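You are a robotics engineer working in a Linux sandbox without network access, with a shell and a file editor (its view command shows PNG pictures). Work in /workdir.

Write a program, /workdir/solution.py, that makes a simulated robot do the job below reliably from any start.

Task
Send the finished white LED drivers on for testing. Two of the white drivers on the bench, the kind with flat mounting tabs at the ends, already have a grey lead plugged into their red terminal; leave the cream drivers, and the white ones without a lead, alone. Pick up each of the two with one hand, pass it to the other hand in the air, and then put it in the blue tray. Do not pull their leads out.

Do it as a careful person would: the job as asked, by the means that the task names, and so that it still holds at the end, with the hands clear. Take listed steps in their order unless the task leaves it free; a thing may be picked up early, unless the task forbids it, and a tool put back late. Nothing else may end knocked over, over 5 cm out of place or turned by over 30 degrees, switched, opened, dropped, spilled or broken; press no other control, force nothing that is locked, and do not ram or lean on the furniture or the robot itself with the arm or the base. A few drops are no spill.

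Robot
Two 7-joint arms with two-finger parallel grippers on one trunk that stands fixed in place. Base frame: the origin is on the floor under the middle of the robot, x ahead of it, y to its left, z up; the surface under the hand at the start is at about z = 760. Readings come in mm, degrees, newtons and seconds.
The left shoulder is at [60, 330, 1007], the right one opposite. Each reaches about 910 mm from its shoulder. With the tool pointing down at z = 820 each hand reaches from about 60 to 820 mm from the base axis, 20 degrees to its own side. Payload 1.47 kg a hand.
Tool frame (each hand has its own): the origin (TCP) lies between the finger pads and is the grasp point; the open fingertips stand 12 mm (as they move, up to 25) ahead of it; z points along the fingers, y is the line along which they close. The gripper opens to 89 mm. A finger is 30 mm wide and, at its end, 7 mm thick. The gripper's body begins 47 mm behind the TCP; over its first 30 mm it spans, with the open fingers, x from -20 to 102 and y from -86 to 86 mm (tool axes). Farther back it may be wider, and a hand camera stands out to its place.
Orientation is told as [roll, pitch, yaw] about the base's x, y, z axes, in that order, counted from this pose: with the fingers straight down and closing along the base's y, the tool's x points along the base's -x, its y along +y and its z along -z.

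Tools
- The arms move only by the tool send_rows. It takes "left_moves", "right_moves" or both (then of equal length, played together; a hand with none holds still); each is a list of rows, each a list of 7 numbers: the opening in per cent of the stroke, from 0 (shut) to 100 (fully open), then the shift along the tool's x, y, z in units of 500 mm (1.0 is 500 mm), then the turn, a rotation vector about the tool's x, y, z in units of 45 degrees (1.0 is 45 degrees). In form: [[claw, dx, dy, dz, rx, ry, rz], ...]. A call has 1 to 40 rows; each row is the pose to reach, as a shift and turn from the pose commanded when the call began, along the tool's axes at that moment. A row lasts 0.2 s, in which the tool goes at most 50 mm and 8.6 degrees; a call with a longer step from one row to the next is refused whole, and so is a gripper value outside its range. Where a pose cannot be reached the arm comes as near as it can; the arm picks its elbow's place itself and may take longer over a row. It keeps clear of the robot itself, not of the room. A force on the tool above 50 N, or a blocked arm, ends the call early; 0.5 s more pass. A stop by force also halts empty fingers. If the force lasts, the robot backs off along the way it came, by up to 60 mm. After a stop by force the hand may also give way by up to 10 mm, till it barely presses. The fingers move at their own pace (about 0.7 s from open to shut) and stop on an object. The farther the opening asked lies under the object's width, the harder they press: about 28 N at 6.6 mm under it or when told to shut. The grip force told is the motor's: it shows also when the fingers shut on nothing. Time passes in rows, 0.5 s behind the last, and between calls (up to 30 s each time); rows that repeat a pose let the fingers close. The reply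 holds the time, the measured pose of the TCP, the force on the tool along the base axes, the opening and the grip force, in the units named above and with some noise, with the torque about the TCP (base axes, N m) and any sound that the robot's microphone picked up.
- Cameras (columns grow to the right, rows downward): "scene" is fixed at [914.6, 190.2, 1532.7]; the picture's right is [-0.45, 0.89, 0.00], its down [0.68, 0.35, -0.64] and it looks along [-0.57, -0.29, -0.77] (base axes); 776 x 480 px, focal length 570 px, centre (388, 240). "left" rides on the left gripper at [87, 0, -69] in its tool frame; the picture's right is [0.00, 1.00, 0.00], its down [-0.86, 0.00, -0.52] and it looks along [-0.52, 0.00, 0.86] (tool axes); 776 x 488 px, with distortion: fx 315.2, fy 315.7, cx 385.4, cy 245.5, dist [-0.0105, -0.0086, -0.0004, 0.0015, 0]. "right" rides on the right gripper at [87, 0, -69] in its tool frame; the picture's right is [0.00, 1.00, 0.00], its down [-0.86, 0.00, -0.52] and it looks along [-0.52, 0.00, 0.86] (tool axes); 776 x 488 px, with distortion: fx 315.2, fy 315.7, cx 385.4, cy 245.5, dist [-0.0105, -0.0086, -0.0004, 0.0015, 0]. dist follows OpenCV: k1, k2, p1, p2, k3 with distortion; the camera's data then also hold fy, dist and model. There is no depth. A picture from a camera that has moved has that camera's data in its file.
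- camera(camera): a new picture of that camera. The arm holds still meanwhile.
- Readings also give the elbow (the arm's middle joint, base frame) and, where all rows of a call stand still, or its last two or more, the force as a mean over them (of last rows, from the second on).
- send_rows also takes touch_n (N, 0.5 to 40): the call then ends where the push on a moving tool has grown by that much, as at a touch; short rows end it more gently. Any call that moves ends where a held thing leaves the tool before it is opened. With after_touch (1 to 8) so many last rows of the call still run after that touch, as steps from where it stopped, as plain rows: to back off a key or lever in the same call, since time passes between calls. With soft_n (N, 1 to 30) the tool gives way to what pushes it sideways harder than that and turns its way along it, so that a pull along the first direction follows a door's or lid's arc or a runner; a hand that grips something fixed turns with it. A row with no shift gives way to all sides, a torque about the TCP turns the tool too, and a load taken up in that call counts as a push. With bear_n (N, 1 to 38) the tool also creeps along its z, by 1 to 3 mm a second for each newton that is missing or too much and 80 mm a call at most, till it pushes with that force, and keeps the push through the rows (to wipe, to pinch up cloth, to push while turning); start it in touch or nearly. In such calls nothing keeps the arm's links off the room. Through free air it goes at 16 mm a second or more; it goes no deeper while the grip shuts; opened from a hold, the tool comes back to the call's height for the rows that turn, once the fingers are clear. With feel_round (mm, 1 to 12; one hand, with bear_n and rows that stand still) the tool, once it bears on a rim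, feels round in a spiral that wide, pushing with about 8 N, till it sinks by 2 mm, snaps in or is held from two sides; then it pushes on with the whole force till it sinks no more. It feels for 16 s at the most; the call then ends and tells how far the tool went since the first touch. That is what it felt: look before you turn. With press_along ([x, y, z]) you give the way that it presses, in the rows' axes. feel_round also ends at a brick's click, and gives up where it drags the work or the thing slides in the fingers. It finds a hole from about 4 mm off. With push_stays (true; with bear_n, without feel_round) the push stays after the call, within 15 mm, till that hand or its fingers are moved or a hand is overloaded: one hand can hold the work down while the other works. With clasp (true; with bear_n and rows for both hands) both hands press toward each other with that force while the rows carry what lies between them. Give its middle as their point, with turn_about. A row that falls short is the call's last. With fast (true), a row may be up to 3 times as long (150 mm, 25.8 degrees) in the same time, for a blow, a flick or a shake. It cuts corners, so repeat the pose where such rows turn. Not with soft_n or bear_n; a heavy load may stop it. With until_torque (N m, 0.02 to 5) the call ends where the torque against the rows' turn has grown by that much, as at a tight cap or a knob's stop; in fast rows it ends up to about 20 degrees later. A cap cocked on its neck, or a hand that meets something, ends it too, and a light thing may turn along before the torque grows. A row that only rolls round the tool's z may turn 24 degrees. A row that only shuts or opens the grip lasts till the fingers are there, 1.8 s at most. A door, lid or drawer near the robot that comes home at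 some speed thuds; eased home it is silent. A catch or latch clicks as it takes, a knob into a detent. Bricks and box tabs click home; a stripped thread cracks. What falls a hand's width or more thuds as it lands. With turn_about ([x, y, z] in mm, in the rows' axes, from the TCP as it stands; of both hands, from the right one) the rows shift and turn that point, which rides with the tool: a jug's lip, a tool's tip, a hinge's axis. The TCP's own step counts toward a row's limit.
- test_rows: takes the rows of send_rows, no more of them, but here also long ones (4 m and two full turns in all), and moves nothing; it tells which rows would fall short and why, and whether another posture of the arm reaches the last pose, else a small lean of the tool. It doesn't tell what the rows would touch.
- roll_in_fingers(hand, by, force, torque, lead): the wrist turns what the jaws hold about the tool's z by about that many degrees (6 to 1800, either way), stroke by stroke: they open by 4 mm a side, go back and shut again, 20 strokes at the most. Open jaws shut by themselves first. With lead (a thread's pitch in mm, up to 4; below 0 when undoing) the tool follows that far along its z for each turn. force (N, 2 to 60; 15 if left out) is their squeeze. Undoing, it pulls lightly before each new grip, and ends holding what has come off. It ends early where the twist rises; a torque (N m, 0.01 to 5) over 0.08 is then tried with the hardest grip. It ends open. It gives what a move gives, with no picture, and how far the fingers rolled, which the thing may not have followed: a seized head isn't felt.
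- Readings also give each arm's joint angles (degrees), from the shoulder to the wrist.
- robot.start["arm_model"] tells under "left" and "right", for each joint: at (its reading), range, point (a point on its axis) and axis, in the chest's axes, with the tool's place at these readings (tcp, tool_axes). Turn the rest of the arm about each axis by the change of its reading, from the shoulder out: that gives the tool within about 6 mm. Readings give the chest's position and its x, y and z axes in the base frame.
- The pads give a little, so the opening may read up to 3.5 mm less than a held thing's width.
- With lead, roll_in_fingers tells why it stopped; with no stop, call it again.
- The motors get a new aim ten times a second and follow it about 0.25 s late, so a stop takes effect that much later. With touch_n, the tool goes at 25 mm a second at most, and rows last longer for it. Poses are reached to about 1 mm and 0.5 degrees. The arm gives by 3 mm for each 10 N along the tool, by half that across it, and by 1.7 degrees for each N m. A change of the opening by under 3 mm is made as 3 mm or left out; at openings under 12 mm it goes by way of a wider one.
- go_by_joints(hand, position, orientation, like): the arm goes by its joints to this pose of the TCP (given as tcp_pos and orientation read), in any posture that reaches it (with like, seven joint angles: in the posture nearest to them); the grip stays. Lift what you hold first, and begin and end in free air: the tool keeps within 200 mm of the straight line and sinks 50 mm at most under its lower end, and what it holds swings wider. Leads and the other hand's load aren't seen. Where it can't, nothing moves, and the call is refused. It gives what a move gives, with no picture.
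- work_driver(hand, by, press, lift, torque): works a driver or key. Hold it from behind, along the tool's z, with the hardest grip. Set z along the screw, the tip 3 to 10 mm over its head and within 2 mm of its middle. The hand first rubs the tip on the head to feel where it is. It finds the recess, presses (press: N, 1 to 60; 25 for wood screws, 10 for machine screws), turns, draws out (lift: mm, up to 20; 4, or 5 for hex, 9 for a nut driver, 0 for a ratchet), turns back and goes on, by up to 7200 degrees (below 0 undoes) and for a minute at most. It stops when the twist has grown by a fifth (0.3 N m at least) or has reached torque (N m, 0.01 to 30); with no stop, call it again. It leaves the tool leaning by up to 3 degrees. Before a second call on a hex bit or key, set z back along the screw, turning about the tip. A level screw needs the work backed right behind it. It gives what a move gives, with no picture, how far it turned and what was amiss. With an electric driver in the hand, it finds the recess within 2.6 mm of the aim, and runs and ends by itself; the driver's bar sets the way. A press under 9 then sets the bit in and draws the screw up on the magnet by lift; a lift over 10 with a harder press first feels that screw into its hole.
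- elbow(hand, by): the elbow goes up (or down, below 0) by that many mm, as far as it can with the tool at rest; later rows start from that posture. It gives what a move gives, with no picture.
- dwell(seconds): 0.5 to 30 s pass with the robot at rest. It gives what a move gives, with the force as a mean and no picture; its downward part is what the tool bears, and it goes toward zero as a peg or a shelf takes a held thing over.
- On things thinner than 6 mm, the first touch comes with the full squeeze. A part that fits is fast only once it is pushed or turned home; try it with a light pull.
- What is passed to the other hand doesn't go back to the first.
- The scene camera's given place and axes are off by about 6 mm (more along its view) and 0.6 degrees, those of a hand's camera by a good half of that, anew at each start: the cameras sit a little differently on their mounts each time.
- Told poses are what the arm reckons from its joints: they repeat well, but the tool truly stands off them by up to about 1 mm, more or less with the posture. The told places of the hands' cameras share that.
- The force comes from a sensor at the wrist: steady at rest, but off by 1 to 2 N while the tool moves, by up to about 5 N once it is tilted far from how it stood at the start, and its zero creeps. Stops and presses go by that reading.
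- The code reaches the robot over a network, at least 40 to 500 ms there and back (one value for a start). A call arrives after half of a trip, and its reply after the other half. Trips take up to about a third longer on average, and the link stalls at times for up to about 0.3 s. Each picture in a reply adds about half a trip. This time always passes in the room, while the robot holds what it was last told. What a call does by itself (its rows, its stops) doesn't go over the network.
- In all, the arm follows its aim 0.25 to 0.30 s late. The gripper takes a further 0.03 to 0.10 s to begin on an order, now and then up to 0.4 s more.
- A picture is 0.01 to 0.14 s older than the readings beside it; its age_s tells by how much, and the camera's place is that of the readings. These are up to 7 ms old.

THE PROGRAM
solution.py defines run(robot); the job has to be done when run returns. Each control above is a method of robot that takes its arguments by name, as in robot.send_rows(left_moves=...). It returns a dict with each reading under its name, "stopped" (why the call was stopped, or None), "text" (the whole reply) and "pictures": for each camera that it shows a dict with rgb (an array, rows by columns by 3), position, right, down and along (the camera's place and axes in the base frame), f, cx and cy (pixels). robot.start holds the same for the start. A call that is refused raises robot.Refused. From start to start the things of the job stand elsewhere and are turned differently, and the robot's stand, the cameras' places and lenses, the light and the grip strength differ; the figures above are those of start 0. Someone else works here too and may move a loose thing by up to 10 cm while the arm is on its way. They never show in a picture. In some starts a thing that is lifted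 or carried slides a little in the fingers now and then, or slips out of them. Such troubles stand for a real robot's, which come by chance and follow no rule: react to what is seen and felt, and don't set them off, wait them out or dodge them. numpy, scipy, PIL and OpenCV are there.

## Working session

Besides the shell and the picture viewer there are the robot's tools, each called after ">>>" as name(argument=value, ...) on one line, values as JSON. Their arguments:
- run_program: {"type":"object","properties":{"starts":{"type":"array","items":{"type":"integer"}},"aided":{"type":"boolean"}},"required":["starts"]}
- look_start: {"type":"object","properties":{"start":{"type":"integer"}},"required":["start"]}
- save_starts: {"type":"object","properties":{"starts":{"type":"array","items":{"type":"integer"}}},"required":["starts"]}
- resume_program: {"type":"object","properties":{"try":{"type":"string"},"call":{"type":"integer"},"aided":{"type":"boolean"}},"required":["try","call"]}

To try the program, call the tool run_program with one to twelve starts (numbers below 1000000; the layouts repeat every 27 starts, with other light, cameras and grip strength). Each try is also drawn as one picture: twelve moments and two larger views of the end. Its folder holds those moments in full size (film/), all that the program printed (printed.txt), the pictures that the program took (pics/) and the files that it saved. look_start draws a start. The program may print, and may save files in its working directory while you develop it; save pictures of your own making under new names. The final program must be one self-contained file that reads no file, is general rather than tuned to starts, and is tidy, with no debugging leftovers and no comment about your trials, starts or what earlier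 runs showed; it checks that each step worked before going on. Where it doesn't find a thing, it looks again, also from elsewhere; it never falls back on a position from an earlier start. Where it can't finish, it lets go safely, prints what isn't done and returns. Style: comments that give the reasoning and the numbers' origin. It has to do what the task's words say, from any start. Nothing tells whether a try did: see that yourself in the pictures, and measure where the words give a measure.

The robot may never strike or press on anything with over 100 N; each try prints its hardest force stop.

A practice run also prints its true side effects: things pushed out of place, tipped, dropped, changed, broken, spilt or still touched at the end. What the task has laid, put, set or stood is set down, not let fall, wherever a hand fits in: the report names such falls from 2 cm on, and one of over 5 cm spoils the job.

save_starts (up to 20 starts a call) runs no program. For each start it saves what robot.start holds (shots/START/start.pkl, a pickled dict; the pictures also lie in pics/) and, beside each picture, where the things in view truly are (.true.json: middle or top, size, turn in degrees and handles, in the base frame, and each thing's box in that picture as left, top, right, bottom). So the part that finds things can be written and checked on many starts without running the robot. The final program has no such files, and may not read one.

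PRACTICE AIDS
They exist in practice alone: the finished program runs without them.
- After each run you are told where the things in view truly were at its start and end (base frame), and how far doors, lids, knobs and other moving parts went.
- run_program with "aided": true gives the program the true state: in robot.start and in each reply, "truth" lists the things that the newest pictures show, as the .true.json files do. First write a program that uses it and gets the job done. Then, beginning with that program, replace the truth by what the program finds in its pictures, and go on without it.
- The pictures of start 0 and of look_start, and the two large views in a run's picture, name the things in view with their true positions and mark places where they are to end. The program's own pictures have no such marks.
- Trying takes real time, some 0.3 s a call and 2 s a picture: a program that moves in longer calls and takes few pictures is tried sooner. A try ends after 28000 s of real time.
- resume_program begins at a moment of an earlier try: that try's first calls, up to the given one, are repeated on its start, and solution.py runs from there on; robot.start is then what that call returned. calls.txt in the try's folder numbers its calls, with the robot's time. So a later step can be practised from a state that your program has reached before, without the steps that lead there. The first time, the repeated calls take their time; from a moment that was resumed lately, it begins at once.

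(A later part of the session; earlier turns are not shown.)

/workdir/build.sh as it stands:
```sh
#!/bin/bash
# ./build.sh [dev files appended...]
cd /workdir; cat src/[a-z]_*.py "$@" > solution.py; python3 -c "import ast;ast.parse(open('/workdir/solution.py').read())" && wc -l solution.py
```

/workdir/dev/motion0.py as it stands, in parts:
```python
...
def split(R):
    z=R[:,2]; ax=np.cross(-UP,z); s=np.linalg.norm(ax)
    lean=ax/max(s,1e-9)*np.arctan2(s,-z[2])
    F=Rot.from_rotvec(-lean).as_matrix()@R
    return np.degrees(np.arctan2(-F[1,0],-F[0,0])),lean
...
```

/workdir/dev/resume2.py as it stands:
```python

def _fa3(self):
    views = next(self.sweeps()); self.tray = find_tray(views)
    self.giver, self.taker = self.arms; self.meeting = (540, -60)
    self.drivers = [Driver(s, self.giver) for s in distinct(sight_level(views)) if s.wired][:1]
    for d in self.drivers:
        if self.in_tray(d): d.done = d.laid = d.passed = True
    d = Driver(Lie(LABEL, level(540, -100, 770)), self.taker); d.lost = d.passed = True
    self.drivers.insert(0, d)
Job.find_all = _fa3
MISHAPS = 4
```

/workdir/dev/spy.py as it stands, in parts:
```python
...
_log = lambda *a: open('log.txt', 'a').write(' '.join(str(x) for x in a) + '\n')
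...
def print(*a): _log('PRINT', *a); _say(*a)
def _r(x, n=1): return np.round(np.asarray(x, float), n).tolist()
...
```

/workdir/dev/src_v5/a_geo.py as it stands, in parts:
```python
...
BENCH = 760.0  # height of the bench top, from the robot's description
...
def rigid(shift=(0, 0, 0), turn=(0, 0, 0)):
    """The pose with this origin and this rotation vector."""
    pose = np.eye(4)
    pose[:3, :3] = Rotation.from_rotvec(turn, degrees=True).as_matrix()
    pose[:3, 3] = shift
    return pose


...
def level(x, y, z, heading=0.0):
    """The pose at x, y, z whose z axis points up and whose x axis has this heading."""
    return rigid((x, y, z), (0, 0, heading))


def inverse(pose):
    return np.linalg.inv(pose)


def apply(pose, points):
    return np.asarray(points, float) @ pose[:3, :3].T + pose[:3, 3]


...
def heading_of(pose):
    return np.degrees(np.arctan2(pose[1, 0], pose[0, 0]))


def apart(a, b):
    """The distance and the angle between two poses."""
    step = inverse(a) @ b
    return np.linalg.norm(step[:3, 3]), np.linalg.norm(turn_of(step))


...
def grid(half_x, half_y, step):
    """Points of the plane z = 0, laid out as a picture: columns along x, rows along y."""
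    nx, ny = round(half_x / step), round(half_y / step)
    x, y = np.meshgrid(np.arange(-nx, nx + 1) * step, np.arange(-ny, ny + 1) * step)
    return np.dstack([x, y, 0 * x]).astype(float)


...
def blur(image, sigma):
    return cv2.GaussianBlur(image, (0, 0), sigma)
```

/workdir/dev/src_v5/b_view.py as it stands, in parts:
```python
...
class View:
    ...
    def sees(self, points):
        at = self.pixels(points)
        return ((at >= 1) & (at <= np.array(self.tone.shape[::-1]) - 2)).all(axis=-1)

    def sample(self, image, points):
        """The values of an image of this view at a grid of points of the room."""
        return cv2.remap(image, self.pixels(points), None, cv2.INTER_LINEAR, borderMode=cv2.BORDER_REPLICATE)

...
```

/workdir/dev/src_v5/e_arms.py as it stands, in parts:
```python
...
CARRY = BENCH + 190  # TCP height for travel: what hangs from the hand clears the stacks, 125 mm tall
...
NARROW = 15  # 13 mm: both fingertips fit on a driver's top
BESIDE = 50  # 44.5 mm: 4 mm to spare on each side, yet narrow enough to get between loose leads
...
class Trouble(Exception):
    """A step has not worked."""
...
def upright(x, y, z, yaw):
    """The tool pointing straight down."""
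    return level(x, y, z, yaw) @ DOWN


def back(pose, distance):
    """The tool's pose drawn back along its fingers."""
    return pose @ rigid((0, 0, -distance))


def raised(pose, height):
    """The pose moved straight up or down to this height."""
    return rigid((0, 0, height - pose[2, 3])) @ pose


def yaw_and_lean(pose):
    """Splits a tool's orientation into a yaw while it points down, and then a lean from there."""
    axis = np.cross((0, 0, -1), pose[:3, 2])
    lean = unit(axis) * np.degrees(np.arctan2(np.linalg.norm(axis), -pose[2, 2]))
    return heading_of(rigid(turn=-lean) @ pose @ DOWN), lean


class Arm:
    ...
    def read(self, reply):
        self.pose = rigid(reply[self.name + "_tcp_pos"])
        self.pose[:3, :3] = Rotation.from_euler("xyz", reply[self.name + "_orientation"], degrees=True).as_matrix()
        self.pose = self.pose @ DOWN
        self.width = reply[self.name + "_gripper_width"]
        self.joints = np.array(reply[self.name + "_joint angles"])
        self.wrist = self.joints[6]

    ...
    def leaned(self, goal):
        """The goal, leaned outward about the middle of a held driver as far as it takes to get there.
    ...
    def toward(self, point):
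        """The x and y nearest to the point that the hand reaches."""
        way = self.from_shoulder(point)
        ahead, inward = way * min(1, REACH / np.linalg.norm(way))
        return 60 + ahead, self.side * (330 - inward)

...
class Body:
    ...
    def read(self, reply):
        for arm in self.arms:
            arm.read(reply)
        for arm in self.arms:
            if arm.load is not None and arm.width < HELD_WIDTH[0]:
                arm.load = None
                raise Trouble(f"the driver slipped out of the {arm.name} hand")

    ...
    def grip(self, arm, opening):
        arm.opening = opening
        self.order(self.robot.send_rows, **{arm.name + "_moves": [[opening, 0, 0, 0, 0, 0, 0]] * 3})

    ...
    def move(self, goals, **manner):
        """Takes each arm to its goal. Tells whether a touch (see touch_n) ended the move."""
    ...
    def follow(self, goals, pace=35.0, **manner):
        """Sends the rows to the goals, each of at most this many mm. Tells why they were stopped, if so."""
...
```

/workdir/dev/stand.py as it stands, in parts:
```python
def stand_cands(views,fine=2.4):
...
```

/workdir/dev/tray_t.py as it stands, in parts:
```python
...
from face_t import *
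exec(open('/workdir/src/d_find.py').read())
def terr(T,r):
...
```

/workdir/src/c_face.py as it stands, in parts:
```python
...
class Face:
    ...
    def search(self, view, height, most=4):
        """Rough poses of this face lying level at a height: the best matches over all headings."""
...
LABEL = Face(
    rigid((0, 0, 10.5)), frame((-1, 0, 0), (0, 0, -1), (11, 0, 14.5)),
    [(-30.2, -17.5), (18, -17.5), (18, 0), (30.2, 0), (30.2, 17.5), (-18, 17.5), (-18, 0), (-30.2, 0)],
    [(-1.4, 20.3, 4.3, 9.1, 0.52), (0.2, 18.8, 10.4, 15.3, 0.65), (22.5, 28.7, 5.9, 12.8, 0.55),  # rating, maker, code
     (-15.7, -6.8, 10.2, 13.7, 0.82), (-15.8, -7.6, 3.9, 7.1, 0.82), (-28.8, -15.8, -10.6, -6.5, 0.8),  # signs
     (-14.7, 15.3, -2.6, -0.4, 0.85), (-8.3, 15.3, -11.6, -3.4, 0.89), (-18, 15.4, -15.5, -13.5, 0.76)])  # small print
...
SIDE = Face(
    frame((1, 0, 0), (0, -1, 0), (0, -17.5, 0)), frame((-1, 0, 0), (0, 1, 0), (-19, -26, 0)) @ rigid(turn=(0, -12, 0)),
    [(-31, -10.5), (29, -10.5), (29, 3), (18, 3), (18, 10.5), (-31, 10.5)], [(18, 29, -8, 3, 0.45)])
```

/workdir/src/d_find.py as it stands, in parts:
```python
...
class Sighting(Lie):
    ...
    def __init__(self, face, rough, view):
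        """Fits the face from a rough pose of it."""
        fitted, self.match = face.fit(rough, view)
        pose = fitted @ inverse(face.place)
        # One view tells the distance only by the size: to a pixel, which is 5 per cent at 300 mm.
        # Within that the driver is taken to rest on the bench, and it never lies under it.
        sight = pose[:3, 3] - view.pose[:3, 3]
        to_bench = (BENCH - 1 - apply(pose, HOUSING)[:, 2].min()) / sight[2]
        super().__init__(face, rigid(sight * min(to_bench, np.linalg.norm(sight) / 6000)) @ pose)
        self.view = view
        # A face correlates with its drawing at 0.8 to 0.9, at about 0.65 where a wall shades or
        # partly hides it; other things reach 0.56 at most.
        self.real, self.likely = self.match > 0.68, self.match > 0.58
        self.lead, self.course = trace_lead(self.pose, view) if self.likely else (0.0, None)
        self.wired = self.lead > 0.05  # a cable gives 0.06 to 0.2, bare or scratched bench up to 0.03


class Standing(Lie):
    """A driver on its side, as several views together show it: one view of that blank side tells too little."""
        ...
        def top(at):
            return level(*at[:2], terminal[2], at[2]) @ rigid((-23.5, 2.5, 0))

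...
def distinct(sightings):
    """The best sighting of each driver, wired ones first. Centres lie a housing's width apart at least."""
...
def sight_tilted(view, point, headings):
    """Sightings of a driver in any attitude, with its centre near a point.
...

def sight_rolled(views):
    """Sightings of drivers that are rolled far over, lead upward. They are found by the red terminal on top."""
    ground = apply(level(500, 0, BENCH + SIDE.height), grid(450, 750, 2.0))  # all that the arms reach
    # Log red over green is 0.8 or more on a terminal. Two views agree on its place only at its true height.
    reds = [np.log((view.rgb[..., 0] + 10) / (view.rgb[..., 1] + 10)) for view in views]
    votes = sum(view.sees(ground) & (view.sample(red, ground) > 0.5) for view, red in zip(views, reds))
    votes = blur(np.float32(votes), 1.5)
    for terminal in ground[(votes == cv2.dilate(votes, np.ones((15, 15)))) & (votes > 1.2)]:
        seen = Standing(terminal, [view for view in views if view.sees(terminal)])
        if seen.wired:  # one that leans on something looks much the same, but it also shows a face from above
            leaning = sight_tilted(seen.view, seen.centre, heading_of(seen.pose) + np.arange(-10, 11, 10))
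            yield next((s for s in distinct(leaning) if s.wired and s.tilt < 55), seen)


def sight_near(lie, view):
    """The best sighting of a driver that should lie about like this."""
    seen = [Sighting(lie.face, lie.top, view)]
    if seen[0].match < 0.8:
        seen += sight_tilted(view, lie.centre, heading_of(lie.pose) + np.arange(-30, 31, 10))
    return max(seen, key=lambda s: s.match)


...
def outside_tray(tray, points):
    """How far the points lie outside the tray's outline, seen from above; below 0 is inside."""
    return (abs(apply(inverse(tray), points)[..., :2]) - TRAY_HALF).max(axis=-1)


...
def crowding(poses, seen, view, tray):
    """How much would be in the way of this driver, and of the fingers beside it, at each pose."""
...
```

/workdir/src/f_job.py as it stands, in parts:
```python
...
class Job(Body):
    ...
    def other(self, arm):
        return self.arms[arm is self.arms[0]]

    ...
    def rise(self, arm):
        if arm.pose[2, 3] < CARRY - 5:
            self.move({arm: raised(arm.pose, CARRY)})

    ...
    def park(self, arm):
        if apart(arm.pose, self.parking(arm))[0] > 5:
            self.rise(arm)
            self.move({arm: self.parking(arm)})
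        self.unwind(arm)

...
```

View /workdir/dev/t.jpg

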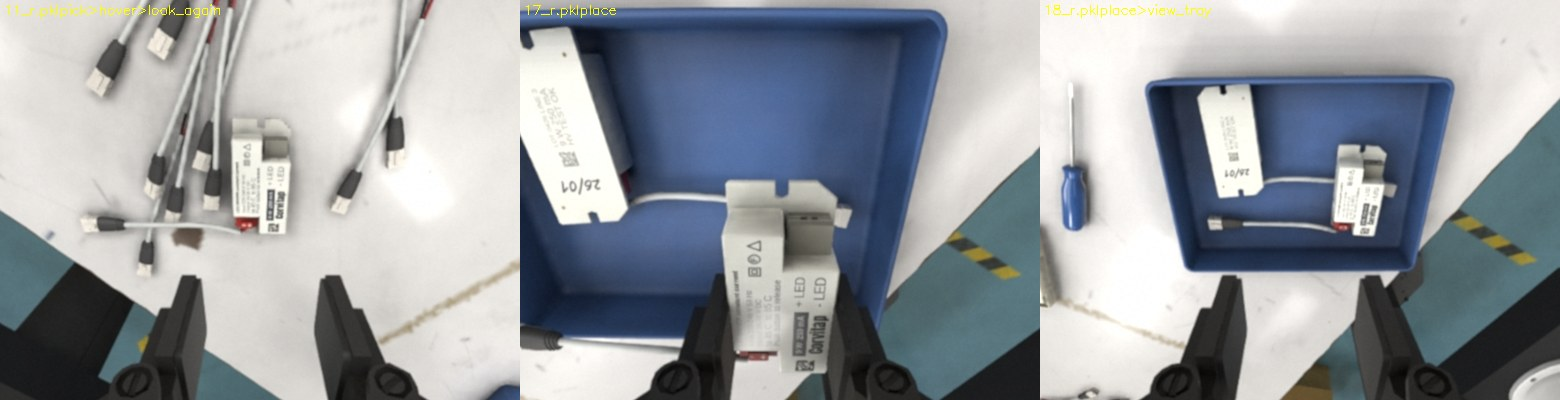

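```bash
cd /workdir && cat > dev/stand_sab.py <<'E'

# ---- DEV ONLY: stands a held driver on its side
_step = Job.step
def _step2(self, driver):
    rng = getattr(self, 'rng', None) or np.random.default_rng(int(abs(self.tray[0, 3] * 7 + self.tray[1, 3])))
    self.rng = rng
    k = self.drivers.index(driver); arm = (self.giver, self.taker)[k]
    if arm.load is None or getattr(driver, 'stood', False): return _step(self, driver)
    driver.stood = True
    self.park(self.other(arm))
    for _ in range(4000):
        p = np.array([rng.uniform(430, 660), rng.uniform(-260, 60) if k else rng.uniform(-120, 40), 0])
        if outside_tray(self.tray, p) < 70: continue
        roll = 75 if arm.face is LABEL else 105
        pose = level(*p[:2], BENCH + 50, rng.uniform(0, 360)) @ rigid(turn=(-roll, 0, 0))
        tool = pose @ inverse(arm.load)
        if apart(arm.leaned(tool), tool)[1] > 0 or outside_tray(self.tray, apply(tool, (0, 0, -90))) < 50: continue
        if apply(tool, (0, 0, -150))[0] > p[0] - 30: continue
        r = SPY.r.test_rows if False else None
        break
    _log('SABOTAGE stand', arm.name, _r(p), round(heading_of(pose)))
    try:
        self.move({arm: upright(*arm.toward(p[:2]), CARRY, yaw_and_lean(tool)[0])})
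        self.move({arm: raised(tool, CARRY)})
        self.move({arm: raised(tool, BENCH + 100)})
        self.move({arm: tool}, touch_n=8)
    except Trouble as t:
        _log('SABOTAGE failed', t)
        if arm.load is None: raise
        self.rise(arm); return
    arm.load = None
    self.grip(arm, 52)
    self.follow({arm: back(arm.pose, 50)})
    self.follow({arm: raised(arm.pose, CARRY + 20)})
    raise Trouble('stood')
Job.step = _step2
_lf = Job.lay_flat
def _lf2(self, arm, driver):
    ts = [t for t in (SPY.truth or []) if t['name'] == 'wired flanged led driver']
    _log('SABOTAGE standing seen', _r(driver.lie.centre), round(heading_of(driver.lie.pose)), 'm', round(float(driver.lie.match), 2), [_r(t['centre'], 0) for t in ts])
    _lf(self, arm, driver)
Job.lay_flat = _lf2
MISHAPS = 6
E
./build.sh dev/spy.py dev/stand_sab.py
```

```text
1400 solution.py
```

>>> run_program(starts=[1,4,7,13], aided=true)

```text
start 1: the program ran to its end; ended at 271 s after 132 calls; force stops 0; side effects: none; picture: runs/037_start1/film.png
truly, at the start (base frame, mm): wired flanged led driver middle [555.0, 127.0, 770.0], turned -137.0 degrees; tray wired top [566.0, -143.0, 763.0], turned -94.0 degrees; wired flanged led driver middle [632.0, 222.0, 770.0], turned 147.0 degrees; flanged led driver middle [655.0, 302.0, 833.0], turned 27.0 degrees; flanged led driver middle [684.0, 335.0, 874.0], turned 30.0 degrees; lead cable middle [572.0, 195.0, 772.0], turned to 1.6 degrees (shut 0.0, open 75.0); flanged led driver middle [653.0, 305.0, 812.0], turned 28.0 degrees; output lead middle [552.0, 166.0, 772.0], turned -137.0 degrees; flanged led driver middle [683.0, 337.0, 853.0], turned 30.0 degrees; terminal release button middle [543.0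, 153.0, 775.0], slid to -0.0 (shut 0.0, open 2.0); lead plug middle [601.0, 238.0, 766.0], turned to 0.4 degrees (shut 0.0, open 75.0); flanged led driver middle [683.0, 336.0, 833.0], turned 30.0 degrees; flanged led driver middle [654.0, 303.0, 791.0], turned 28.0 degrees; flanged led driver middle [720.0, 350.0, 874.0], turned 30.0 degrees; flanged led driver middle [682.0, 338.0, 812.0], turned 31.0 degrees; terminal release button middle [654.0, 240.0, 775.0], slid to -0.0 (shut 0.0, open 2.0)
truly, at the end (base frame, mm): wired flanged led driver middle [561.0, -99.0, 774.0], turned 86.0 degrees; tray wired top [566.0, -143.0, 763.0], turned -94.0 degrees; wired flanged led driver middle [576.0, -188.0, 774.0], turned -94.0 degrees; lead plug middle [505.0, -206.0, 772.0], turned to -1.2 degrees (shut 0.0, open 75.0); flanged led driver middle [684.0, 335.0, 874.0], turned 30.0 degrees; flanged led driver middle [655.0, 302.0, 833.0], turned 27.0 degrees; flanged led driver middle [653.0, 305.0, 812.0], turned 28.0 degrees; flanged led driver middle [720.0, 350.0, 874.0], turned 30.0 degrees; lead cable middle [520.0, -155.0, 771.0], turned to -3.2 degrees (shut 0.0, open 75.0); terminal release button middle [604.0, -182.0, 770.0], slid to -0.0 (shut 0.0, open 2.0); output lead middle [530.0, -122.0, 773.0], turned 86.0 degrees; TO TEST tray middle [566.0, -143.0, 780.0], turned -94.0 degrees; output lead middle [608.0, -166.0, 775.0], turned -94.0 degrees; lead plug middle [592.0, 144.0, 764.0], turned to 0.1 degrees (shut 0.0, open 75.0); lead cable middle [611.0, -133.0, 774.0], turned to -3.6 degrees (shut 0.0, open 75.0); lead plug middle [560.0, 90.0, 765.0], turned to -0.7 degrees (shut 0.0, open 75.0)
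truly, parts that move: lead cable turns from 0 (shut) to 75 (open) degrees: 1.6 at the start, 1.2 to 1.6 on the way, 1.2 at the end; terminal release button slides from 0 (shut) to 2 (open) mm: -0 at the start, -0 to -0 on the way, -0 at the end; lead plug turns from 0 (shut) to 75 (open) degrees: 0.4 at the start, 0.1 to 1 on the way, 1 at the end; lead cable turns from 0 (shut) to 75 (open) degrees: 1.6 at the start, 1.6 to 1.6 on the way, 1.6 at the end; lead plug turns from 0 (shut) to 75 (open) degrees: 0.4 at the start, 0.4 to 0.4 on the way, 0.4 at the end; lead plug turns from 0 (shut) to 75 (open) degrees: -0.9 at the start, -0.9 to 0.2 on the way, 0.1 at the end; lead plug turns from 0 (shut) to 75 (open) degrees: -1.4 at the start, -1.4 to -1.4 on the way, -1.4 at the end; lead cable turns from 0 (shut) to 75 (open) degrees: -1.2 at the start, -1.2 to -1.2 on the way, -1.2 at the end
Setback: stood.
Both drivers lie in the tray.

start 4: the program ran to its end; ended at 265 s after 121 calls; force stops 0; side effects: none; picture: runs/037_start4/film.png
truly, at the start (base frame, mm): wired flanged led driver middle [505.0, 127.0, 770.0], turned -137.0 degrees; tray wired top [514.0, -341.0, 763.0], turned -99.0 degrees; wired flanged led driver middle [582.0, 222.0, 770.0], turned 147.0 degrees; terminal release button middle [493.0, 153.0, 775.0], slid to -0.0 (shut 0.0, open 2.0); output lead middle [502.0, 166.0, 772.0], turned -137.0 degrees; lead cable middle [522.0, 195.0, 772.0], turned to 1.6 degrees (shut 0.0, open 75.0); lead plug middle [512.0, 86.0, 769.0], turned to -1.4 degrees (shut 0.0, open 75.0); lead plug middle [542.0, 144.0, 764.0], turned to -0.9 degrees (shut 0.0, open 75.0); lead cable middle [498.0, 74.0, 762.0], turned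 to -0.6 degrees (shut 0.0, open 75.0); lead plug middle [451.0, 51.0, 764.0], turned to -0.7 degrees (shut 0.0, open 75.0); lead plug middle [503.0, 64.0, 766.0], turned to -0.2 degrees (shut 0.0, open 75.0); output lead middle [536.0, 88.0, 762.0], turned -68.0 degrees; lead cable middle [561.0, 105.0, 767.0], turned to -1.2 degrees (shut 0.0, open 75.0); lead cable middle [549.0, 90.0, 765.0], turned to -0.2 degrees (shut 0.0, open 75.0); lead plug middle [551.0, 238.0, 766.0], turned to 0.4 degrees (shut 0.0, open 75.0); lead plug middle [532.0, 55.0, 768.0], turned to -0.5 degrees (shut 0.0, open 75.0)
truly, at the end (base frame, mm): wired flanged led driver middle [515.0, -295.0, 774.0], turned 82.0 degrees; tray wired top [514.0, -341.0, 763.0], turned -99.0 degrees; wired flanged led driver middle [519.0, -386.0, 774.0], turned -99.0 degrees; lead plug middle [451.0, -398.0, 771.0], turned to -1.7 degrees (shut 0.0, open 75.0); lead cable middle [470.0, -348.0, 771.0], turned to -3.7 degrees (shut 0.0, open 75.0); terminal screwdriver middle [469.0, 489.0, 768.0], turned 60.0 degrees; output lead middle [482.0, -316.0, 773.0], turned 82.0 degrees; TO TEST tray middle [514.0, -341.0, 780.0], turned -99.0 degrees; terminal release button middle [547.0, -382.0, 770.0], slid to -0.0 (shut 0.0, open 2.0); output lead middle [553.0, -367.0, 775.0], turned -99.0 degrees; flanged led driver middle [605.0, 302.0, 833.0], turned 27.0 degrees; lead cable middle [558.0, -334.0, 774.0], turned to -3.6 degrees (shut 0.0, open 75.0); flanged led driver middle [604.0, 303.0, 791.0], turned 28.0 degrees; lead plug middle [569.0, -282.0, 773.0], turned to -1.7 degrees (shut 0.0, open 75.0); flanged led driver middle [605.0, 302.0, 770.0], turned 28.0 degrees; lead plug middle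 [542.0, 144.0, 764.0], turned to 0.1 degrees (shut 0.0, open 75.0)
truly, parts that move: terminal release button slides from 0 (shut) to 2 (open) mm: -0 at the start, -0 to -0 on the way, -0 at the end; lead cable turns from 0 (shut) to 75 (open) degrees: 1.6 at the start, 1.6 to 1.6 on the way, 1.6 at the end; lead plug turns from 0 (shut) to 75 (open) degrees: -1.4 at the start, -1.4 to -1.4 on the way, -1.4 at the end; lead plug turns from 0 (shut) to 75 (open) degrees: -0.9 at the start, -0.9 to 0.1 on the way, 0.1 at the end; lead cable turns from 0 (shut) to 75 (open) degrees: -0.6 at the start, -0.6 to -0.6 on the way, -0.6 at the end; lead plug turns from 0 (shut) to 75 (open) degrees: -0.7 at the start, -0.7 to -0.6 on the way, -0.6 at the end; lead plug turns from 0 (shut) to 75 (open) degrees: -0.2 at the start, -0.2 to -0.2 on the way, -0.2 at the end; lead cable turns from 0 (shut) to 75 (open) degrees: -1.2 at the start, -1.2 to -1.2 on the way, -1.2 at the end
Setback: stood.
Both drivers lie in the tray.

start 7: the program ran to its end; ended at 1188 s after 341 calls; force stops 0; side effects: wired flanged on the floor; fitted lead on the floor; wired flanged was dropped, not set down; picture: runs/037_start7/film.png
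truly, at the start (base frame, mm): wired flanged led driver middle [555.0, 127.0, 770.0], turned -137.0 degrees; tray wired top [583.0, -298.0, 763.0], turned 116.0 degrees; wired flanged led driver middle [632.0, 222.0, 770.0], turned 147.0 degrees; flanged led driver middle [684.0, 335.0, 874.0], turned 30.0 degrees; flanged led driver middle [655.0, 302.0, 833.0], turned 27.0 degrees; flanged led driver middle [683.0, 337.0, 853.0], turned 30.0 degrees; flanged led driver middle [653.0, 305.0, 812.0], turned 28.0 degrees; flanged led driver middle [720.0, 350.0, 874.0], turned 30.0 degrees; flanged led driver middle [683.0, 336.0, 833.0], turned 30.0 degrees; flanged led driver middle [718.0, 353.0, 853.0], turned 29.0 degrees; flanged led driver middle [654.0, 303.0, 791.0], turned 28.0 degrees; flanged led driver middle [682.0, 338.0, 812.0], turned 31.0 degrees; terminal release button middle [654.0, 240.0, 775.0], slid to -0.0 (shut 0.0, open 2.0); flanged led driver middle [716.0, 356.0, 833.0], turned 29.0 degrees; lead plug middle [601.0, 238.0, 766.0], turned to 0.4 degrees (shut 0.0, open 75.0); lead cable middle [572.0, 195.0, 772.0], turned to 1.6 degrees (shut 0.0, open 75.0)
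truly, at the end (base frame, mm): wired flanged led driver middle [557.0, -261.0, 774.0], turned 116.0 degrees; tray wired top [583.0, -298.0, 763.0], turned 116.0 degrees; wired flanged led driver middle [282.0, -425.0, 10.0], turned -65.0 degrees; terminal screwdriver middle [519.0, 489.0, 768.0], turned 60.0 degrees; lead plug middle [560.0, -382.0, 771.0], turned to -1.7 degrees (shut 0.0, open 75.0); output lead middle [541.0, -297.0, 773.0], turned 116.0 degrees; terminal release button middle [636.0, 321.0, 829.0], slid to -0.0 (shut 0.0, open 2.0); terminal release button middle [662.0, 355.0, 849.0], slid to -0.0 (shut 0.0, open 2.0); terminal release button middle [633.0, 325.0, 808.0], slid to -0.0 (shut 0.0, open 2.0); TO TEST tray middle [583.0, -298.0, 780.0], turned 116.0 degrees; terminal release button middle [614.0, 458.0, 779.0], slid to -0.0 (shut 0.0, open 2.0); terminal release button middle [662.0, 355.0, 828.0], slid to -0.0 (shut 0.0, open 2.0); flanged led driver middle [685.0, 335.0, 874.0], turned 32.0 degrees; led driver middle [616.0, 433.0, 770.0], turned -157.0 degrees; flanged led driver middle [656.0, 301.0, 833.0], turned 28.0 degrees; flanged led driver middle [683.0, 337.0, 853.0], turned 31.0 degrees
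truly, parts that move: terminal release button slides from 0 (shut) to 2 (open) mm: -0 at the start, -0 to -0 on the way, -0 at the end; lead plug turns from 0 (shut) to 75 (open) degrees: 0.4 at the start, -1.7 to 1.1 on the way, -1.7 at the end; lead cable turns from 0 (shut) to 75 (open) degrees: 1.6 at the start, -3.7 to 3.3 on the way, -3.7 at the end; lead cable turns from 0 (shut) to 75 (open) degrees: 1.6 at the start, 1.5 to 1.6 on the way, 1.5 at the end; lead plug turns from 0 (shut) to 75 (open) degrees: 0.4 at the start, 0.4 to 0.4 on the way, 0.4 at the end; lead plug turns from 0 (shut) to 75 (open) degrees: -0.9 at the start, -0.9 to 0.1 on the way, 0.1 at the end; lead plug turns from 0 (shut) to 75 (open) degrees: -1.4 at the start, -1.4 to -1.4 on the way, -1.4 at the end; lead cable turns from 0 (shut) to 75 (open) degrees: -1.2 at the start, -1.2 to -1.2 on the way, -1.2 at the end
Setback: stood.
Setback: stood.
Setback: the driver is not where it was.
Setback: the driver is not where it was.
Setback: the fingers did not get beside the standing driver.
Setback: the driver is not where it was.
Setback: the fingers did not get beside the standing driver.
Not done: 1 of the two drivers not set down in the tray.

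start 13: the program ran to its end; ended at 269 s after 121 calls; force stops 0; side effects: none; picture: runs/037_start13/film.png
truly, at the start (base frame, mm): wired flanged led driver middle [505.0, 127.0, 770.0], turned -137.0 degrees; tray wired top [543.0, -417.0, 763.0], turned -149.0 degrees; wired flanged led driver middle [582.0, 222.0, 770.0], turned 147.0 degrees; lead plug middle [451.0, 51.0, 764.0], turned to -0.7 degrees (shut 0.0, open 75.0); lead plug middle [503.0, 64.0, 766.0], turned to -0.2 degrees (shut 0.0, open 75.0); lead plug middle [512.0, 86.0, 769.0], turned to -1.4 degrees (shut 0.0, open 75.0); lead cable middle [498.0, 74.0, 762.0], turned to -0.6 degrees (shut 0.0, open 75.0); lead plug middle [532.0, 55.0, 768.0], turned to -0.5 degrees (shut 0.0, open 75.0); terminal release button middle [493.0, 153.0, 775.0], slid to -0.0 (shut 0.0, open 2.0); output lead middle [536.0, 88.0, 762.0], turned -68.0 degrees; lead plug middle [549.0, 76.0, 764.0], turned to 0.0 degrees (shut 0.0, open 75.0); lead cable middle [549.0, 90.0, 765.0], turned to -0.2 degrees (shut 0.0, open 75.0); output lead middle [502.0, 166.0, 772.0], turned -137.0 degrees; lead cable middle [561.0, 105.0, 767.0], turned to -1.2 degrees (shut 0.0, open 75.0); lead cable middle [573.0, 88.0, 768.0], turned to -1.0 degrees (shut 0.0, open 75.0); lead plug middle [542.0, 144.0, 764.0], turned to -0.9 degrees (shut 0.0, open 75.0)
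truly, at the end (base frame, mm): wired flanged led driver middle [581.0, -391.0, 774.0], turned 30.0 degrees; tray wired top [545.0, -417.0, 763.0], turned -149.0 degrees; wired flanged led driver middle [514.0, -454.0, 774.0], turned -150.0 degrees; lead plug middle [462.0, -405.0, 772.0], turned to -1.2 degrees (shut 0.0, open 75.0); terminal screwdriver middle [469.0, 489.0, 768.0], turned 60.0 degrees; lead cable middle [512.0, -389.0, 771.0], turned to -3.2 degrees (shut 0.0, open 75.0); output lead middle [545.0, -378.0, 773.0], turned 30.0 degrees; TO TEST tray middle [545.0, -417.0, 780.0], turned -149.0 degrees; flanged led driver middle [634.0, 335.0, 874.0], turned 30.0 degrees; output lead middle [551.0, -468.0, 775.0], turned -150.0 degrees; flanged led driver middle [633.0, 337.0, 853.0], turned 30.0 degrees; flanged led driver middle [605.0, 302.0, 833.0], turned 27.0 degrees; led driver middle [566.0, 433.0, 770.0], turned -157.0 degrees; flanged led driver middle [603.0, 305.0, 812.0], turned 28.0 degrees; lead cable middle [580.0, -451.0, 774.0], turned to -3.4 degrees (shut 0.0, open 75.0); flanged led driver middle [633.0, 336.0, 833.0], turned 30.0 degrees
truly, parts that move: lead plug turns from 0 (shut) to 75 (open) degrees: -0.7 at the start, -0.7 to -0.6 on the way, -0.6 at the end; lead plug turns from 0 (shut) to 75 (open) degrees: -0.2 at the start, -0.2 to -0.2 on the way, -0.2 at the end; lead plug turns from 0 (shut) to 75 (open) degrees: -1.4 at the start, -1.4 to -1.4 on the way, -1.4 at the end; lead cable turns from 0 (shut) to 75 (open) degrees: -0.6 at the start, -0.6 to -0.6 on the way, -0.6 at the end; lead plug turns from 0 (shut) to 75 (open) degrees: -0.5 at the start, -0.5 to -0.5 on the way, -0.5 at the end; terminal release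 button slides from 0 (shut) to 2 (open) mm: -0 at the start, -0 to -0 on the way, -0 at the end; lead plug turns from 0 (shut) to 75 (open) degrees: 0 at the start, 0 to 0 on the way, 0 at the end; lead cable turns from 0 (shut) to 75 (open) degrees: -0.2 at the start, -0.2 to -0.2 on the way, -0.2 at the end
Setback: stood.
Both drivers lie in the tray.
```

```bash
cd /workdir; for s in 1 4 7 13; do echo "== $s"; grep -E "SABOTAGE|PRINT|lay_flat" runs/037_start$s/log.txt | grep -v "lay_flat>rise" | cut -c1-150 | sed 's/ J\[.*\]//'; done
```

```text
== 1
SABOTAGE stand left [490.8, -14.3, 0.0] 48
PRINT Setback: stood.
SABOTAGE stand right [606.8, 7.6, 0.0] 81
SABOTAGE failed the right arm did not get where it should (out of reach)
PRINT Both drivers lie in the tray.
== 4
SABOTAGE stand left [526.8, -14.4, 0.0] -150
SABOTAGE failed the left arm did not get where it should (out of reach)
SABOTAGE stand right [570.9, -176.5, 0.0] 64
PRINT Setback: stood.
PRINT Both drivers lie in the tray.
== 7
SABOTAGE stand left [635.1, 37.1, 0.0] 159
PRINT Setback: stood.
SABOTAGE stand right [554.0, -250.2, 0.0] 73
PRINT Setback: stood.
PRINT Setback: the driver is not where it was.
PRINT Setback: the driver is not where it was.
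SABOTAGE standing seen [640.3, 296.7, 777.5] 124 m 0.72 [[557.0, -261.0, 774.0], [282.0, -425.0, 10.0]]
#245 t=795.8 send pick>lay_flat l[650.6,280.5,950.4][-0,-12,123] w44.3 F[-0,-0,-0] 
#246 t=800.0 send pick>lay_flat l[651.1,280.9,868.5][-0,-12,123] w44.3 F[-0,-1,1] ose now lies on the row's line, as far alon
PRINT Setback: the fingers did not get beside the standing driver.
PRINT Setback: the driver is not where it was.
SABOTAGE standing seen [640.4, 296.9, 777.5] 123 m 0.7 [[557.0, -261.0, 774.0], [282.0, -425.0, 10.0]]
#337 t=1176.2 send pick>lay_flat l[650.8,281.2,949.6][-0,-12,123] w44.3 F[0,-1,0] 
#338 t=1180.5 send pick>lay_flat l[650.8,280.9,868.5][-0,-12,123] w44.3 F[0,-0,1] ose now lies on the row's line, as far al
PRINT Setback: the fingers did not get beside the standing driver.
PRINT Not done: 1 of the two drivers not set down in the tray.
== 13
SABOTAGE stand left [640.0, -15.1, 0.0] -168
SABOTAGE failed the left arm did not get where it should (out of reach)
SABOTAGE stand right [551.8, -56.3, 0.0] -135
PRINT Setback: stood.
PRINT Both drivers lie in the tray.
```

```bash
cd /workdir && python3 - <<'E'
import re
L=open('runs/037_start7/log.txt').read().split('\n')
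for i,l in enumerate(L):
    if 'not where it was' in l:
        j=i
        while 'survey' not in L[j]: j-=1
        print('---')
        for k in L[j:i+1]:
            m=re.search(r' m (\S+) lead (\S+)',k)
            if (m and float(m[1])>0.66 and float(m[2])>0.05) or 'hover' in k and 'send' in k and 'look' not in k: print(k[:110])
E
```

```text
---
     seen PLATE [559.7, -264.6, 770.3] hd -154 tilt 1 m 0.93 lead 0.24 err [2.7, -3.6, -3.7]
     seen PLATE [562.4, -263.0, 769.8] hd -154 tilt 1 m 0.91 lead 0.22 err [5.4, -2.0, -4.2]
     seen PLATE [670.9, 318.8, 817.2] hd 120 tilt 1 m 0.88 lead 0.08 err [113.9, 579.8, 43.2]
     seen PLATE [557.1, -261.2, 774.5] hd -159 tilt 7 m 0.81 lead 0.23 err [0.1, -0.2, 0.5]
     seen PLATE [559.2, -261.4, 772.8] hd -156 tilt 4 m 0.86 lead 0.22 err [2.2, -0.4, -1.2]
     seen PLATE [540.0, -253.0, 794.5] hd -161 tilt 12 m 0.72 lead 0.21 err [-17.0, 8.0, 20.5]
#159 t=439.8 send pick>hover l[681.2,299.2,950.2][0,-0,120] w45.1 F[-0,0,-0] J[-4,31,10,76,-6,72,-54] 
#160 t=440.9 send pick>hover l[682.1,300.2,941.9][-0,0,120] w45.1 F[-1,-0,0] J[-5,31,10,78,-5,70,-53] 
---
     seen PLATE [560.0, -264.7, 770.2] hd -155 tilt 1 m 0.92 lead 0.18 err [3.0, -3.7, -3.8]
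     seen PLATE [562.5, -263.0, 769.8] hd -154 tilt 1 m 0.91 lead 0.22 err [5.5, -2.0, -4.2]
     seen PLATE [671.8, 320.0, 816.1] hd 120 tilt 2 m 0.88 lead 0.07 err [114.8, 581.0, 42.1]
     seen PLATE [557.5, -261.5, 774.3] hd -159 tilt 6 m 0.81 lead 0.24 err [0.5, -0.5, 0.3]
     seen PLATE [558.5, -261.0, 773.7] hd -156 tilt 4 m 0.85 lead 0.22 err [1.5, -0.0, -0.3]
     seen PLATE [540.4, -253.1, 794.3] hd -160 tilt 12 m 0.71 lead 0.21 err [-16.6, 7.9, 20.3]
#212 t=660.4 send pick>hover l[683.1,300.3,948.6][0,-0,120] w44.1 F[-0,-0,0] J[-4,32,10,75,-5,72,-53] 
#213 t=661.5 send pick>hover l[682.9,300.9,941.9][-0,0,121] w44.1 F[0,-0,0] J[-4,31,10,78,-5,70,-53] 
---
     seen PLATE [559.4, -264.5, 770.2] hd -155 tilt 1 m 0.92 lead 0.26 err [2.4, -3.5, -3.8]
     seen PLATE [561.9, -263.2, 769.9] hd -154 tilt 1 m 0.92 lead 0.22 err [4.9, -2.2, -4.1]
     seen PLATE [672.4, 319.5, 816.3] hd 120 tilt 2 m 0.87 lead 0.06 err [115.4, 580.5, 42.3]
     seen PLATE [556.9, -261.2, 774.4] hd -159 tilt 6 m 0.81 lead 0.24 err [-0.1, -0.2, 0.4]
     seen PLATE [558.4, -261.4, 773.3] hd -156 tilt 4 m 0.86 lead 0.22 err [1.4, -0.4, -0.7]
     seen PLATE [539.9, -253.5, 794.2] hd -161 tilt 12 m 0.71 lead 0.21 err [-17.1, 7.5, 20.2]
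#294 t=1008.6 send pick>hover l[683.2,300.7,950.1][0,-0,120] w44.1 F[-0,-0,0] J[-13,33,22,75,-12,73,-49] 
#295 t=1009.8 send pick>hover l[683.6,299.7,941.8][-0,0,120] w44.1 F[-0,0,0] J[-13,33,22,77,-12,71,-49] 
```

```bash
cd /workdir && python3 - <<'E'
import re,glob,numpy as np
rows=[]
for f in glob.glob('runs/0[23]*/log.txt'):
    where=''
    for l in open(f):
        if ' pic ' in l: where=l.split()[-1]
        g=re.match(r'\s+seen (\w+) \[(.*?)\] hd (\S+) tilt (\S+) m (\S+) lead (\S+) err \[(.*)\]',l)
        if g:
            c=eval(g[2]); e=np.linalg.norm(eval(g[7])[:2]); rows.append((c[2],float(g[5]),float(g[6]),e,where,f[5:-8],c,g[1]))
real=[r for r in rows if r[1]>0.68]
print(len(real))
F=[r for r in real if r[3]>45]
print('false',len(F)); 
for lo,hi in((750,785),(785,800),(800,900)):
    a=[r for r in F if lo<=r[0]<hi]; t=[r for r in real if r[3]<25 and lo<=r[0]<hi]
    print(lo,hi,'false',len(a),a and np.percentile([r[2] for r in a],[50,90,99,100]),' true',len(t),t and np.percentile([r[2] for r in t],[1,5,25,50]))
for r in sorted([r for r in F if r[2]>0.045],key=lambda r:-r[2])[:40:2]: print(r[5],r[7],r[6],r[1],r[2],round(r[3]),r[4][-22:])
h=[r for r in real if r[3]<25 and r[4].endswith('hover>look_again')]; print('hover',len(h),np.percentile([r[2] for r in h],[0,1,5,25,50]))
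E
```

```text
1136
false 67
750 785 false 46 [0.   0.01 0.01 0.01]  true 1029 [0.   0.01 0.1  0.16]
785 800 false 1 [0. 0. 0. 0.]  true 35 [0.054 0.127 0.17  0.21 ]
800 900 false 20 [0.01   0.061  0.0781 0.08  ]  true 5 [0.0524 0.062  0.11   0.13  ]
037_start7 PLATE (670.9, 318.8, 817.2) 0.88 0.08 591 nd_again>sweeps>survey
037_start7 PLATE (672.4, 319.5, 816.3) 0.87 0.06 592 nd_again>sweeps>survey
hover 257 [0.     0.0256 0.058  0.13   0.16  ]
```

```bash
cd /workdir && python3 - <<'E'
p='src/d_find.py'
s=open(p).read()
s=s.replace('''        self.wired = self.lead > 0.05  # a cable gives 0.06 to 0.2, bare or scratched bench up to 0.03
''','''        # A cable gives 0.06 to 0.2, bare or scratched bench up to 0.03, and up on a stack the next one's edge 0.08.
        self.wired = self.lead > (0.05 if self.centre[2] < BENCH + 40 else 0.1)
''')
open(p,'w').write(s)
E
python3 - <<'E'
exec(open('/workdir/dev/lib.py').read()); exec(open('/workdir/dev/stand.py').read())
fs=sorted(glob.glob('/workdir/runs/037_start7/*_[lr].pkl'),key=lambda f:int(f.split('/')[-1].split('_')[0]))
groups=[];cur=[]
for f in fs:
    r=L(f)
    if 'find_again' in r['where']: cur.append(r['view'])
    elif cur: groups.append(cur); cur=[]
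groups.append(cur); print([len(g) for g in groups])
g=max(groups,key=len)
for n in (3,9,15,21,27):
    if n>len(g): break
    print(n,' | '.join(f'm{m:.2f} {p[:2,3].round()} v{vt:.1f}/{k} l{np.median(ld):.2f}' for m,p,vt,k,ld in sorted(stand_cands(g[:n]),key=lambda x:-x[0])[:4]))
E
```

```text
[3, 27, 27, 42, 21]
3 m0.68 [ 87. 498.] v1.3/2 l0.07
9 m0.77 [ 879. -332.] v1.6/2 l0.01 | m0.65 [606. 328.] v1.4/5 l0.08 | m0.50 [ 88. 497.] v1.8/5 l0.06
15 m0.72 [640. 297.] v1.6/8 l0.07 | m0.68 [ 19. 434.] v1.4/7 l0.01 | m0.62 [711. 351.] v1.3/6 l0.05 | m0.60 [ 844. -310.] v2.4/4 l0.01
21 m0.69 [640. 296.] v3.0/13 l0.07 | m0.66 [739. 373.] v1.7/10 l0.03 | m0.63 [724. 484.] v1.9/10 l0.01 | m0.63 [ 89. 493.] v1.9/10 l0.03
27 m0.71 [738. 373.] v1.7/11 l0.03 | m0.69 [709. 356.] v1.8/11 l0.05 | m0.68 [640. 297.] v3.0/15 l0.06 | m0.68 [724. 483.] v1.9/11 l0.01
```

```bash
cd /workdir && python3 - <<'E'
p='src/d_find.py'
s=open(p).read()
old=s[s.index("def sight_rolled"):s.index("def sight_near")]
new='''def sight_rolled(views):
    """Sightings of drivers that are rolled far over, lead upward. They are found by the red terminal on top."""
    ground = apply(level(600, 0, BENCH + SIDE.height), grid(300, 750, 2.0))  # what the arms reach of the bench
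    covers = [view.sees(ground) for view in views]
    reds = [np.log((view.rgb[..., 0] + 10) / (view.rgb[..., 1] + 10)) for view in views]  # 0.8 on a terminal
    votes = blur(np.float32(sum(c & (view.sample(red, ground) > 0.5) for view, c, red in zip(views, covers, reds))), 1.5)
    # Views agree on its place only at its true height. One in a stack shows in under a third of them.
    agreed = votes > np.maximum(1.2, 0.4 * sum(covers))
    for terminal in ground[agreed & (votes == cv2.dilate(votes, np.ones((15, 15))))]:
        seen = Standing(terminal, [view for view in views if view.sees(terminal)])
        if seen.wired:  # one that leans on something looks much the same, but it also shows a face from above
            leaning = sight_tilted(seen.view, seen.centre, heading_of(seen.pose) + np.arange(-10, 11, 10))
            yield next((s for s in distinct(leaning) if s.wired and s.tilt < 55), seen)


'''
new=new.replace('''    votes = blur(np.float32(sum(c & (view.sample(red, ground) > 0.5) for view, c, red in zip(views, covers, reds))), 1.5)
''','''    votes = sum(cover & (view.sample(red, ground) > 0.5) for view, cover, red in zip(views, covers, reds))
    votes = blur(np.float32(votes), 1.5)
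''')
open(p,'w').write(s.replace(old,new))
E
cat > dev/carry.py <<'E'

# ---- DEV ONLY: carries the standing driver about; tests finding and both leans
PLAN = [(470, -150, 20), (680, -120, 100), (450, -40, -70), (610, -200, 170), (730, 40, -20), (560, -90, 60)]
FINAL = 'right'
def _truth():
    return [t for t in SPY.truth if t['name'] == 'wired flanged led driver' and t['centre'][1] > -330]
_lf = Job.lay_flat
def _lf2(self, arm, driver):
    seen = driver.lie; t = _truth()
    _log('SABOTAGE standing', arm.name, _r(seen.centre), round(heading_of(seen.pose)), 'm', round(float(seen.match), 2), t and (_r(seen.centre - t[0]['centre']), t[0].get('turn', t[0].get('turned'))))
    if not PLAN: return _lf(self, arm, driver)
    grasp = seen.pose @ SIDE.grip; lift = rigid((0, 0, 4)); x, y, h = PLAN.pop(0)
    def rolled(angle):
        edge = seen.pose @ rigid((0, 18.5, -np.copysign(10.5, angle)))
        return edge @ rigid(turn=(angle, 0, 0)) @ inverse(edge)
    arm.opening = BESIDE; self.rise(arm)
    self.move({arm: rigid((*arm.toward(grasp[:2, 3]), CARRY) - grasp[:3, 3]) @ grasp})
    if self.move({arm: grasp}, touch_n=4): raise Trouble('not beside')
    self.grip(arm, NARROW); _log('SABOTAGE width', arm.width)
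    self.move({arm: lift @ grasp})
    for way in (1, -1):
        tool = lift @ rolled(40 * way) @ grasp
        try: res = self.move({arm: tool}, touch_n=8)
        except Trouble as e: res = str(e)
        _log('SABOTAGE lean', way, 'extra', round(apart(arm.leaned(tool), tool)[1]), 'touch', res, 'crowd', round(float(crowding([rolled(90 * way) @ seen.pose], seen, seen.view, self.tray)[0]), 2))
        self.follow({arm: lift @ grasp})
    goal = level(x, y, BENCH + 18.5, h) @ rigid(turn=(-90, 0, 0)) @ SIDE.grip
    self.follow({arm: arm.leaned(raised(arm.pose, CARRY))}); self.follow({arm: arm.leaned(raised(goal, CARRY))})
    self.follow({arm: arm.leaned(raised(goal, goal[2, 3] + 25))}); self.follow({arm: arm.leaned(raised(goal, goal[2, 3] - 4))}, touch_n=3)
    self.grip(arm, BESIDE); self.follow({arm: back(arm.pose, 40)}); self.follow({arm: arm.leaned(raised(arm.pose, CARRY))})
    driver.mishaps = 0
    if not PLAN and FINAL == 'left': driver.passed = False
    raise Trouble('carried')
Job.lay_flat = _lf2
_fa = Job.find_again
def _fa4(self, driver):
    n = SPY.n; _fa(self, driver); _log('SABOTAGE found', type(driver.lie).__name__, 'after', SPY.n - n, 'pictures', _r(driver.lie.centre))
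Job.find_again = _fa4
E
./build.sh dev/spy.py dev/resume2.py dev/carry.py; awk 'length>120{print FILENAME": "FNR": "length}' src/*.py
```

```text
1409 solution.py
```

>>> resume_program(try="034_start121", call=167, aided=true)

```text
start 121: the program ran to its end; ended at 586 s after 88 calls; force stops 0; side effects: none; picture: runs/038_start121/film.png
truly, at the start (base frame, mm): wired flanged led driver middle [505.0, 127.0, 770.0], turned -137.0 degrees; tray wired top [543.0, -417.0, 763.0], turned -149.0 degrees; wired flanged led driver middle [582.0, 222.0, 770.0], turned 147.0 degrees; lead plug middle [451.0, 51.0, 764.0], turned to -0.7 degrees (shut 0.0, open 75.0); lead plug middle [503.0, 64.0, 766.0], turned to -0.2 degrees (shut 0.0, open 75.0); lead plug middle [512.0, 86.0, 769.0], turned to -1.4 degrees (shut 0.0, open 75.0); lead cable middle [498.0, 74.0, 762.0], turned to -0.6 degrees (shut 0.0, open 75.0); lead plug middle [532.0, 55.0, 768.0], turned to -0.5 degrees (shut 0.0, open 75.0); terminal release button middle [493.0, 153.0, 775.0], slid to -0.0 (shut 0.0, open 2.0); output lead middle [536.0, 88.0, 762.0], turned -68.0 degrees; lead plug middle [549.0, 76.0, 764.0], turned to 0.0 degrees (shut 0.0, open 75.0); lead cable middle [549.0, 90.0, 765.0], turned to -0.2 degrees (shut 0.0, open 75.0); TO TEST tray middle [543.0, -417.0, 780.0], turned -149.0 degrees; lead cable middle [561.0, 105.0, 767.0], turned to -1.2 degrees (shut 0.0, open 75.0); output lead middle [502.0, 166.0, 772.0], turned -137.0 degrees; lead cable middle [573.0, 88.0, 768.0], turned to -1.0 degrees (shut 0.0, open 75.0)
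truly, at the end (base frame, mm): wired flanged led driver middle [611.0, -410.0, 774.0], turned 17.0 degrees; tray wired top [543.0, -417.0, 763.0], turned -149.0 degrees; wired flanged led driver middle [536.0, -451.0, 774.0], turned -104.0 degrees; lead plug middle [491.0, -396.0, 772.0], turned to -1.2 degrees (shut 0.0, open 75.0); terminal screwdriver middle [469.0, 489.0, 768.0], turned 60.0 degrees; lead cable middle [543.0, -392.0, 771.0], turned to -3.0 degrees (shut 0.0, open 75.0); TO TEST tray middle [543.0, -417.0, 780.0], turned -149.0 degrees; flanged led driver middle [634.0, 335.0, 874.0], turned 30.0 degrees; terminal release button middle [564.0, 458.0, 779.0], slid to -0.0 (shut 0.0, open 2.0); flanged led driver middle [605.0, 302.0, 833.0], turned 27.0 degrees; flanged led driver middle [633.0, 337.0, 853.0], turned 30.0 degrees; led driver middle [566.0, 433.0, 770.0], turned -157.0 degrees; output lead middle [572.0, -435.0, 775.0], turned -104.0 degrees; lead cable middle [580.0, -403.0, 775.0], turned to 1.7 degrees (shut 0.0, open 75.0); flanged led driver middle [603.0, 305.0, 812.0], turned 28.0 degrees; flanged led driver middle [633.0, 336.0, 833.0], turned 30.0 degrees
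truly, parts that move: lead plug turns from 0 (shut) to 75 (open) degrees: -0.7 at the start, -0.7 to -0.6 on the way, -0.6 at the end; lead plug turns from 0 (shut) to 75 (open) degrees: -0.2 at the start, -0.2 to -0.2 on the way, -0.2 at the end; lead plug turns from 0 (shut) to 75 (open) degrees: -1.4 at the start, -1.4 to -1.4 on the way, -1.4 at the end; lead cable turns from 0 (shut) to 75 (open) degrees: -0.6 at the start, -0.6 to -0.6 on the way, -0.6 at the end; lead plug turns from 0 (shut) to 75 (open) degrees: -0.5 at the start, -0.5 to -0.5 on the way, -0.5 at the end; terminal release button slides from 0 (shut) to 2 (open) mm: -0 at the start, -0 to -0 on the way, -0 at the end; lead plug turns from 0 (shut) to 75 (open) degrees: 0 at the start, 0 to 0 on the way, 0 at the end; lead cable turns from 0 (shut) to 75 (open) degrees: -0.2 at the start, -0.2 to -0.2 on the way, -0.2 at the end
Setback: carried.
Setback: something lies where the driver should go.
Setback: the right arm did not get where it should (out of reach).
Setback: the driver slipped out of the right hand.
Not done: 1 of the two drivers not set down in the tray.
```

```bash
cd /workdir && grep -E "SABOTAGE|PRINT|Error|File" $(ls -d runs/*_start121 | tail -1)/log.txt | cut -c1-150
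```

```text
SABOTAGE found Standing after 3 pictures [575.8, 13.2, 777.5]
SABOTAGE standing right [575.8, 13.2, 777.5] -134 m 0.79 ([-0.2, -0.8, -0.5], None)
SABOTAGE width 20.8
SABOTAGE lean 1 extra 0 touch False crowd 0.69
SABOTAGE lean -1 extra 12 touch the right arm did not get where it should (out of reach) crowd 0.59
PRINT Setback: carried.
SABOTAGE found Sighting after 9 pictures [506.7, -69.0, 772.0]
PRINT Setback: something lies where the driver should go.
PRINT Setback: the right arm did not get where it should (out of reach).
PRINT Setback: the driver slipped out of the right hand.
PRINT Not done: 1 of the two drivers not set down in the tray.
```

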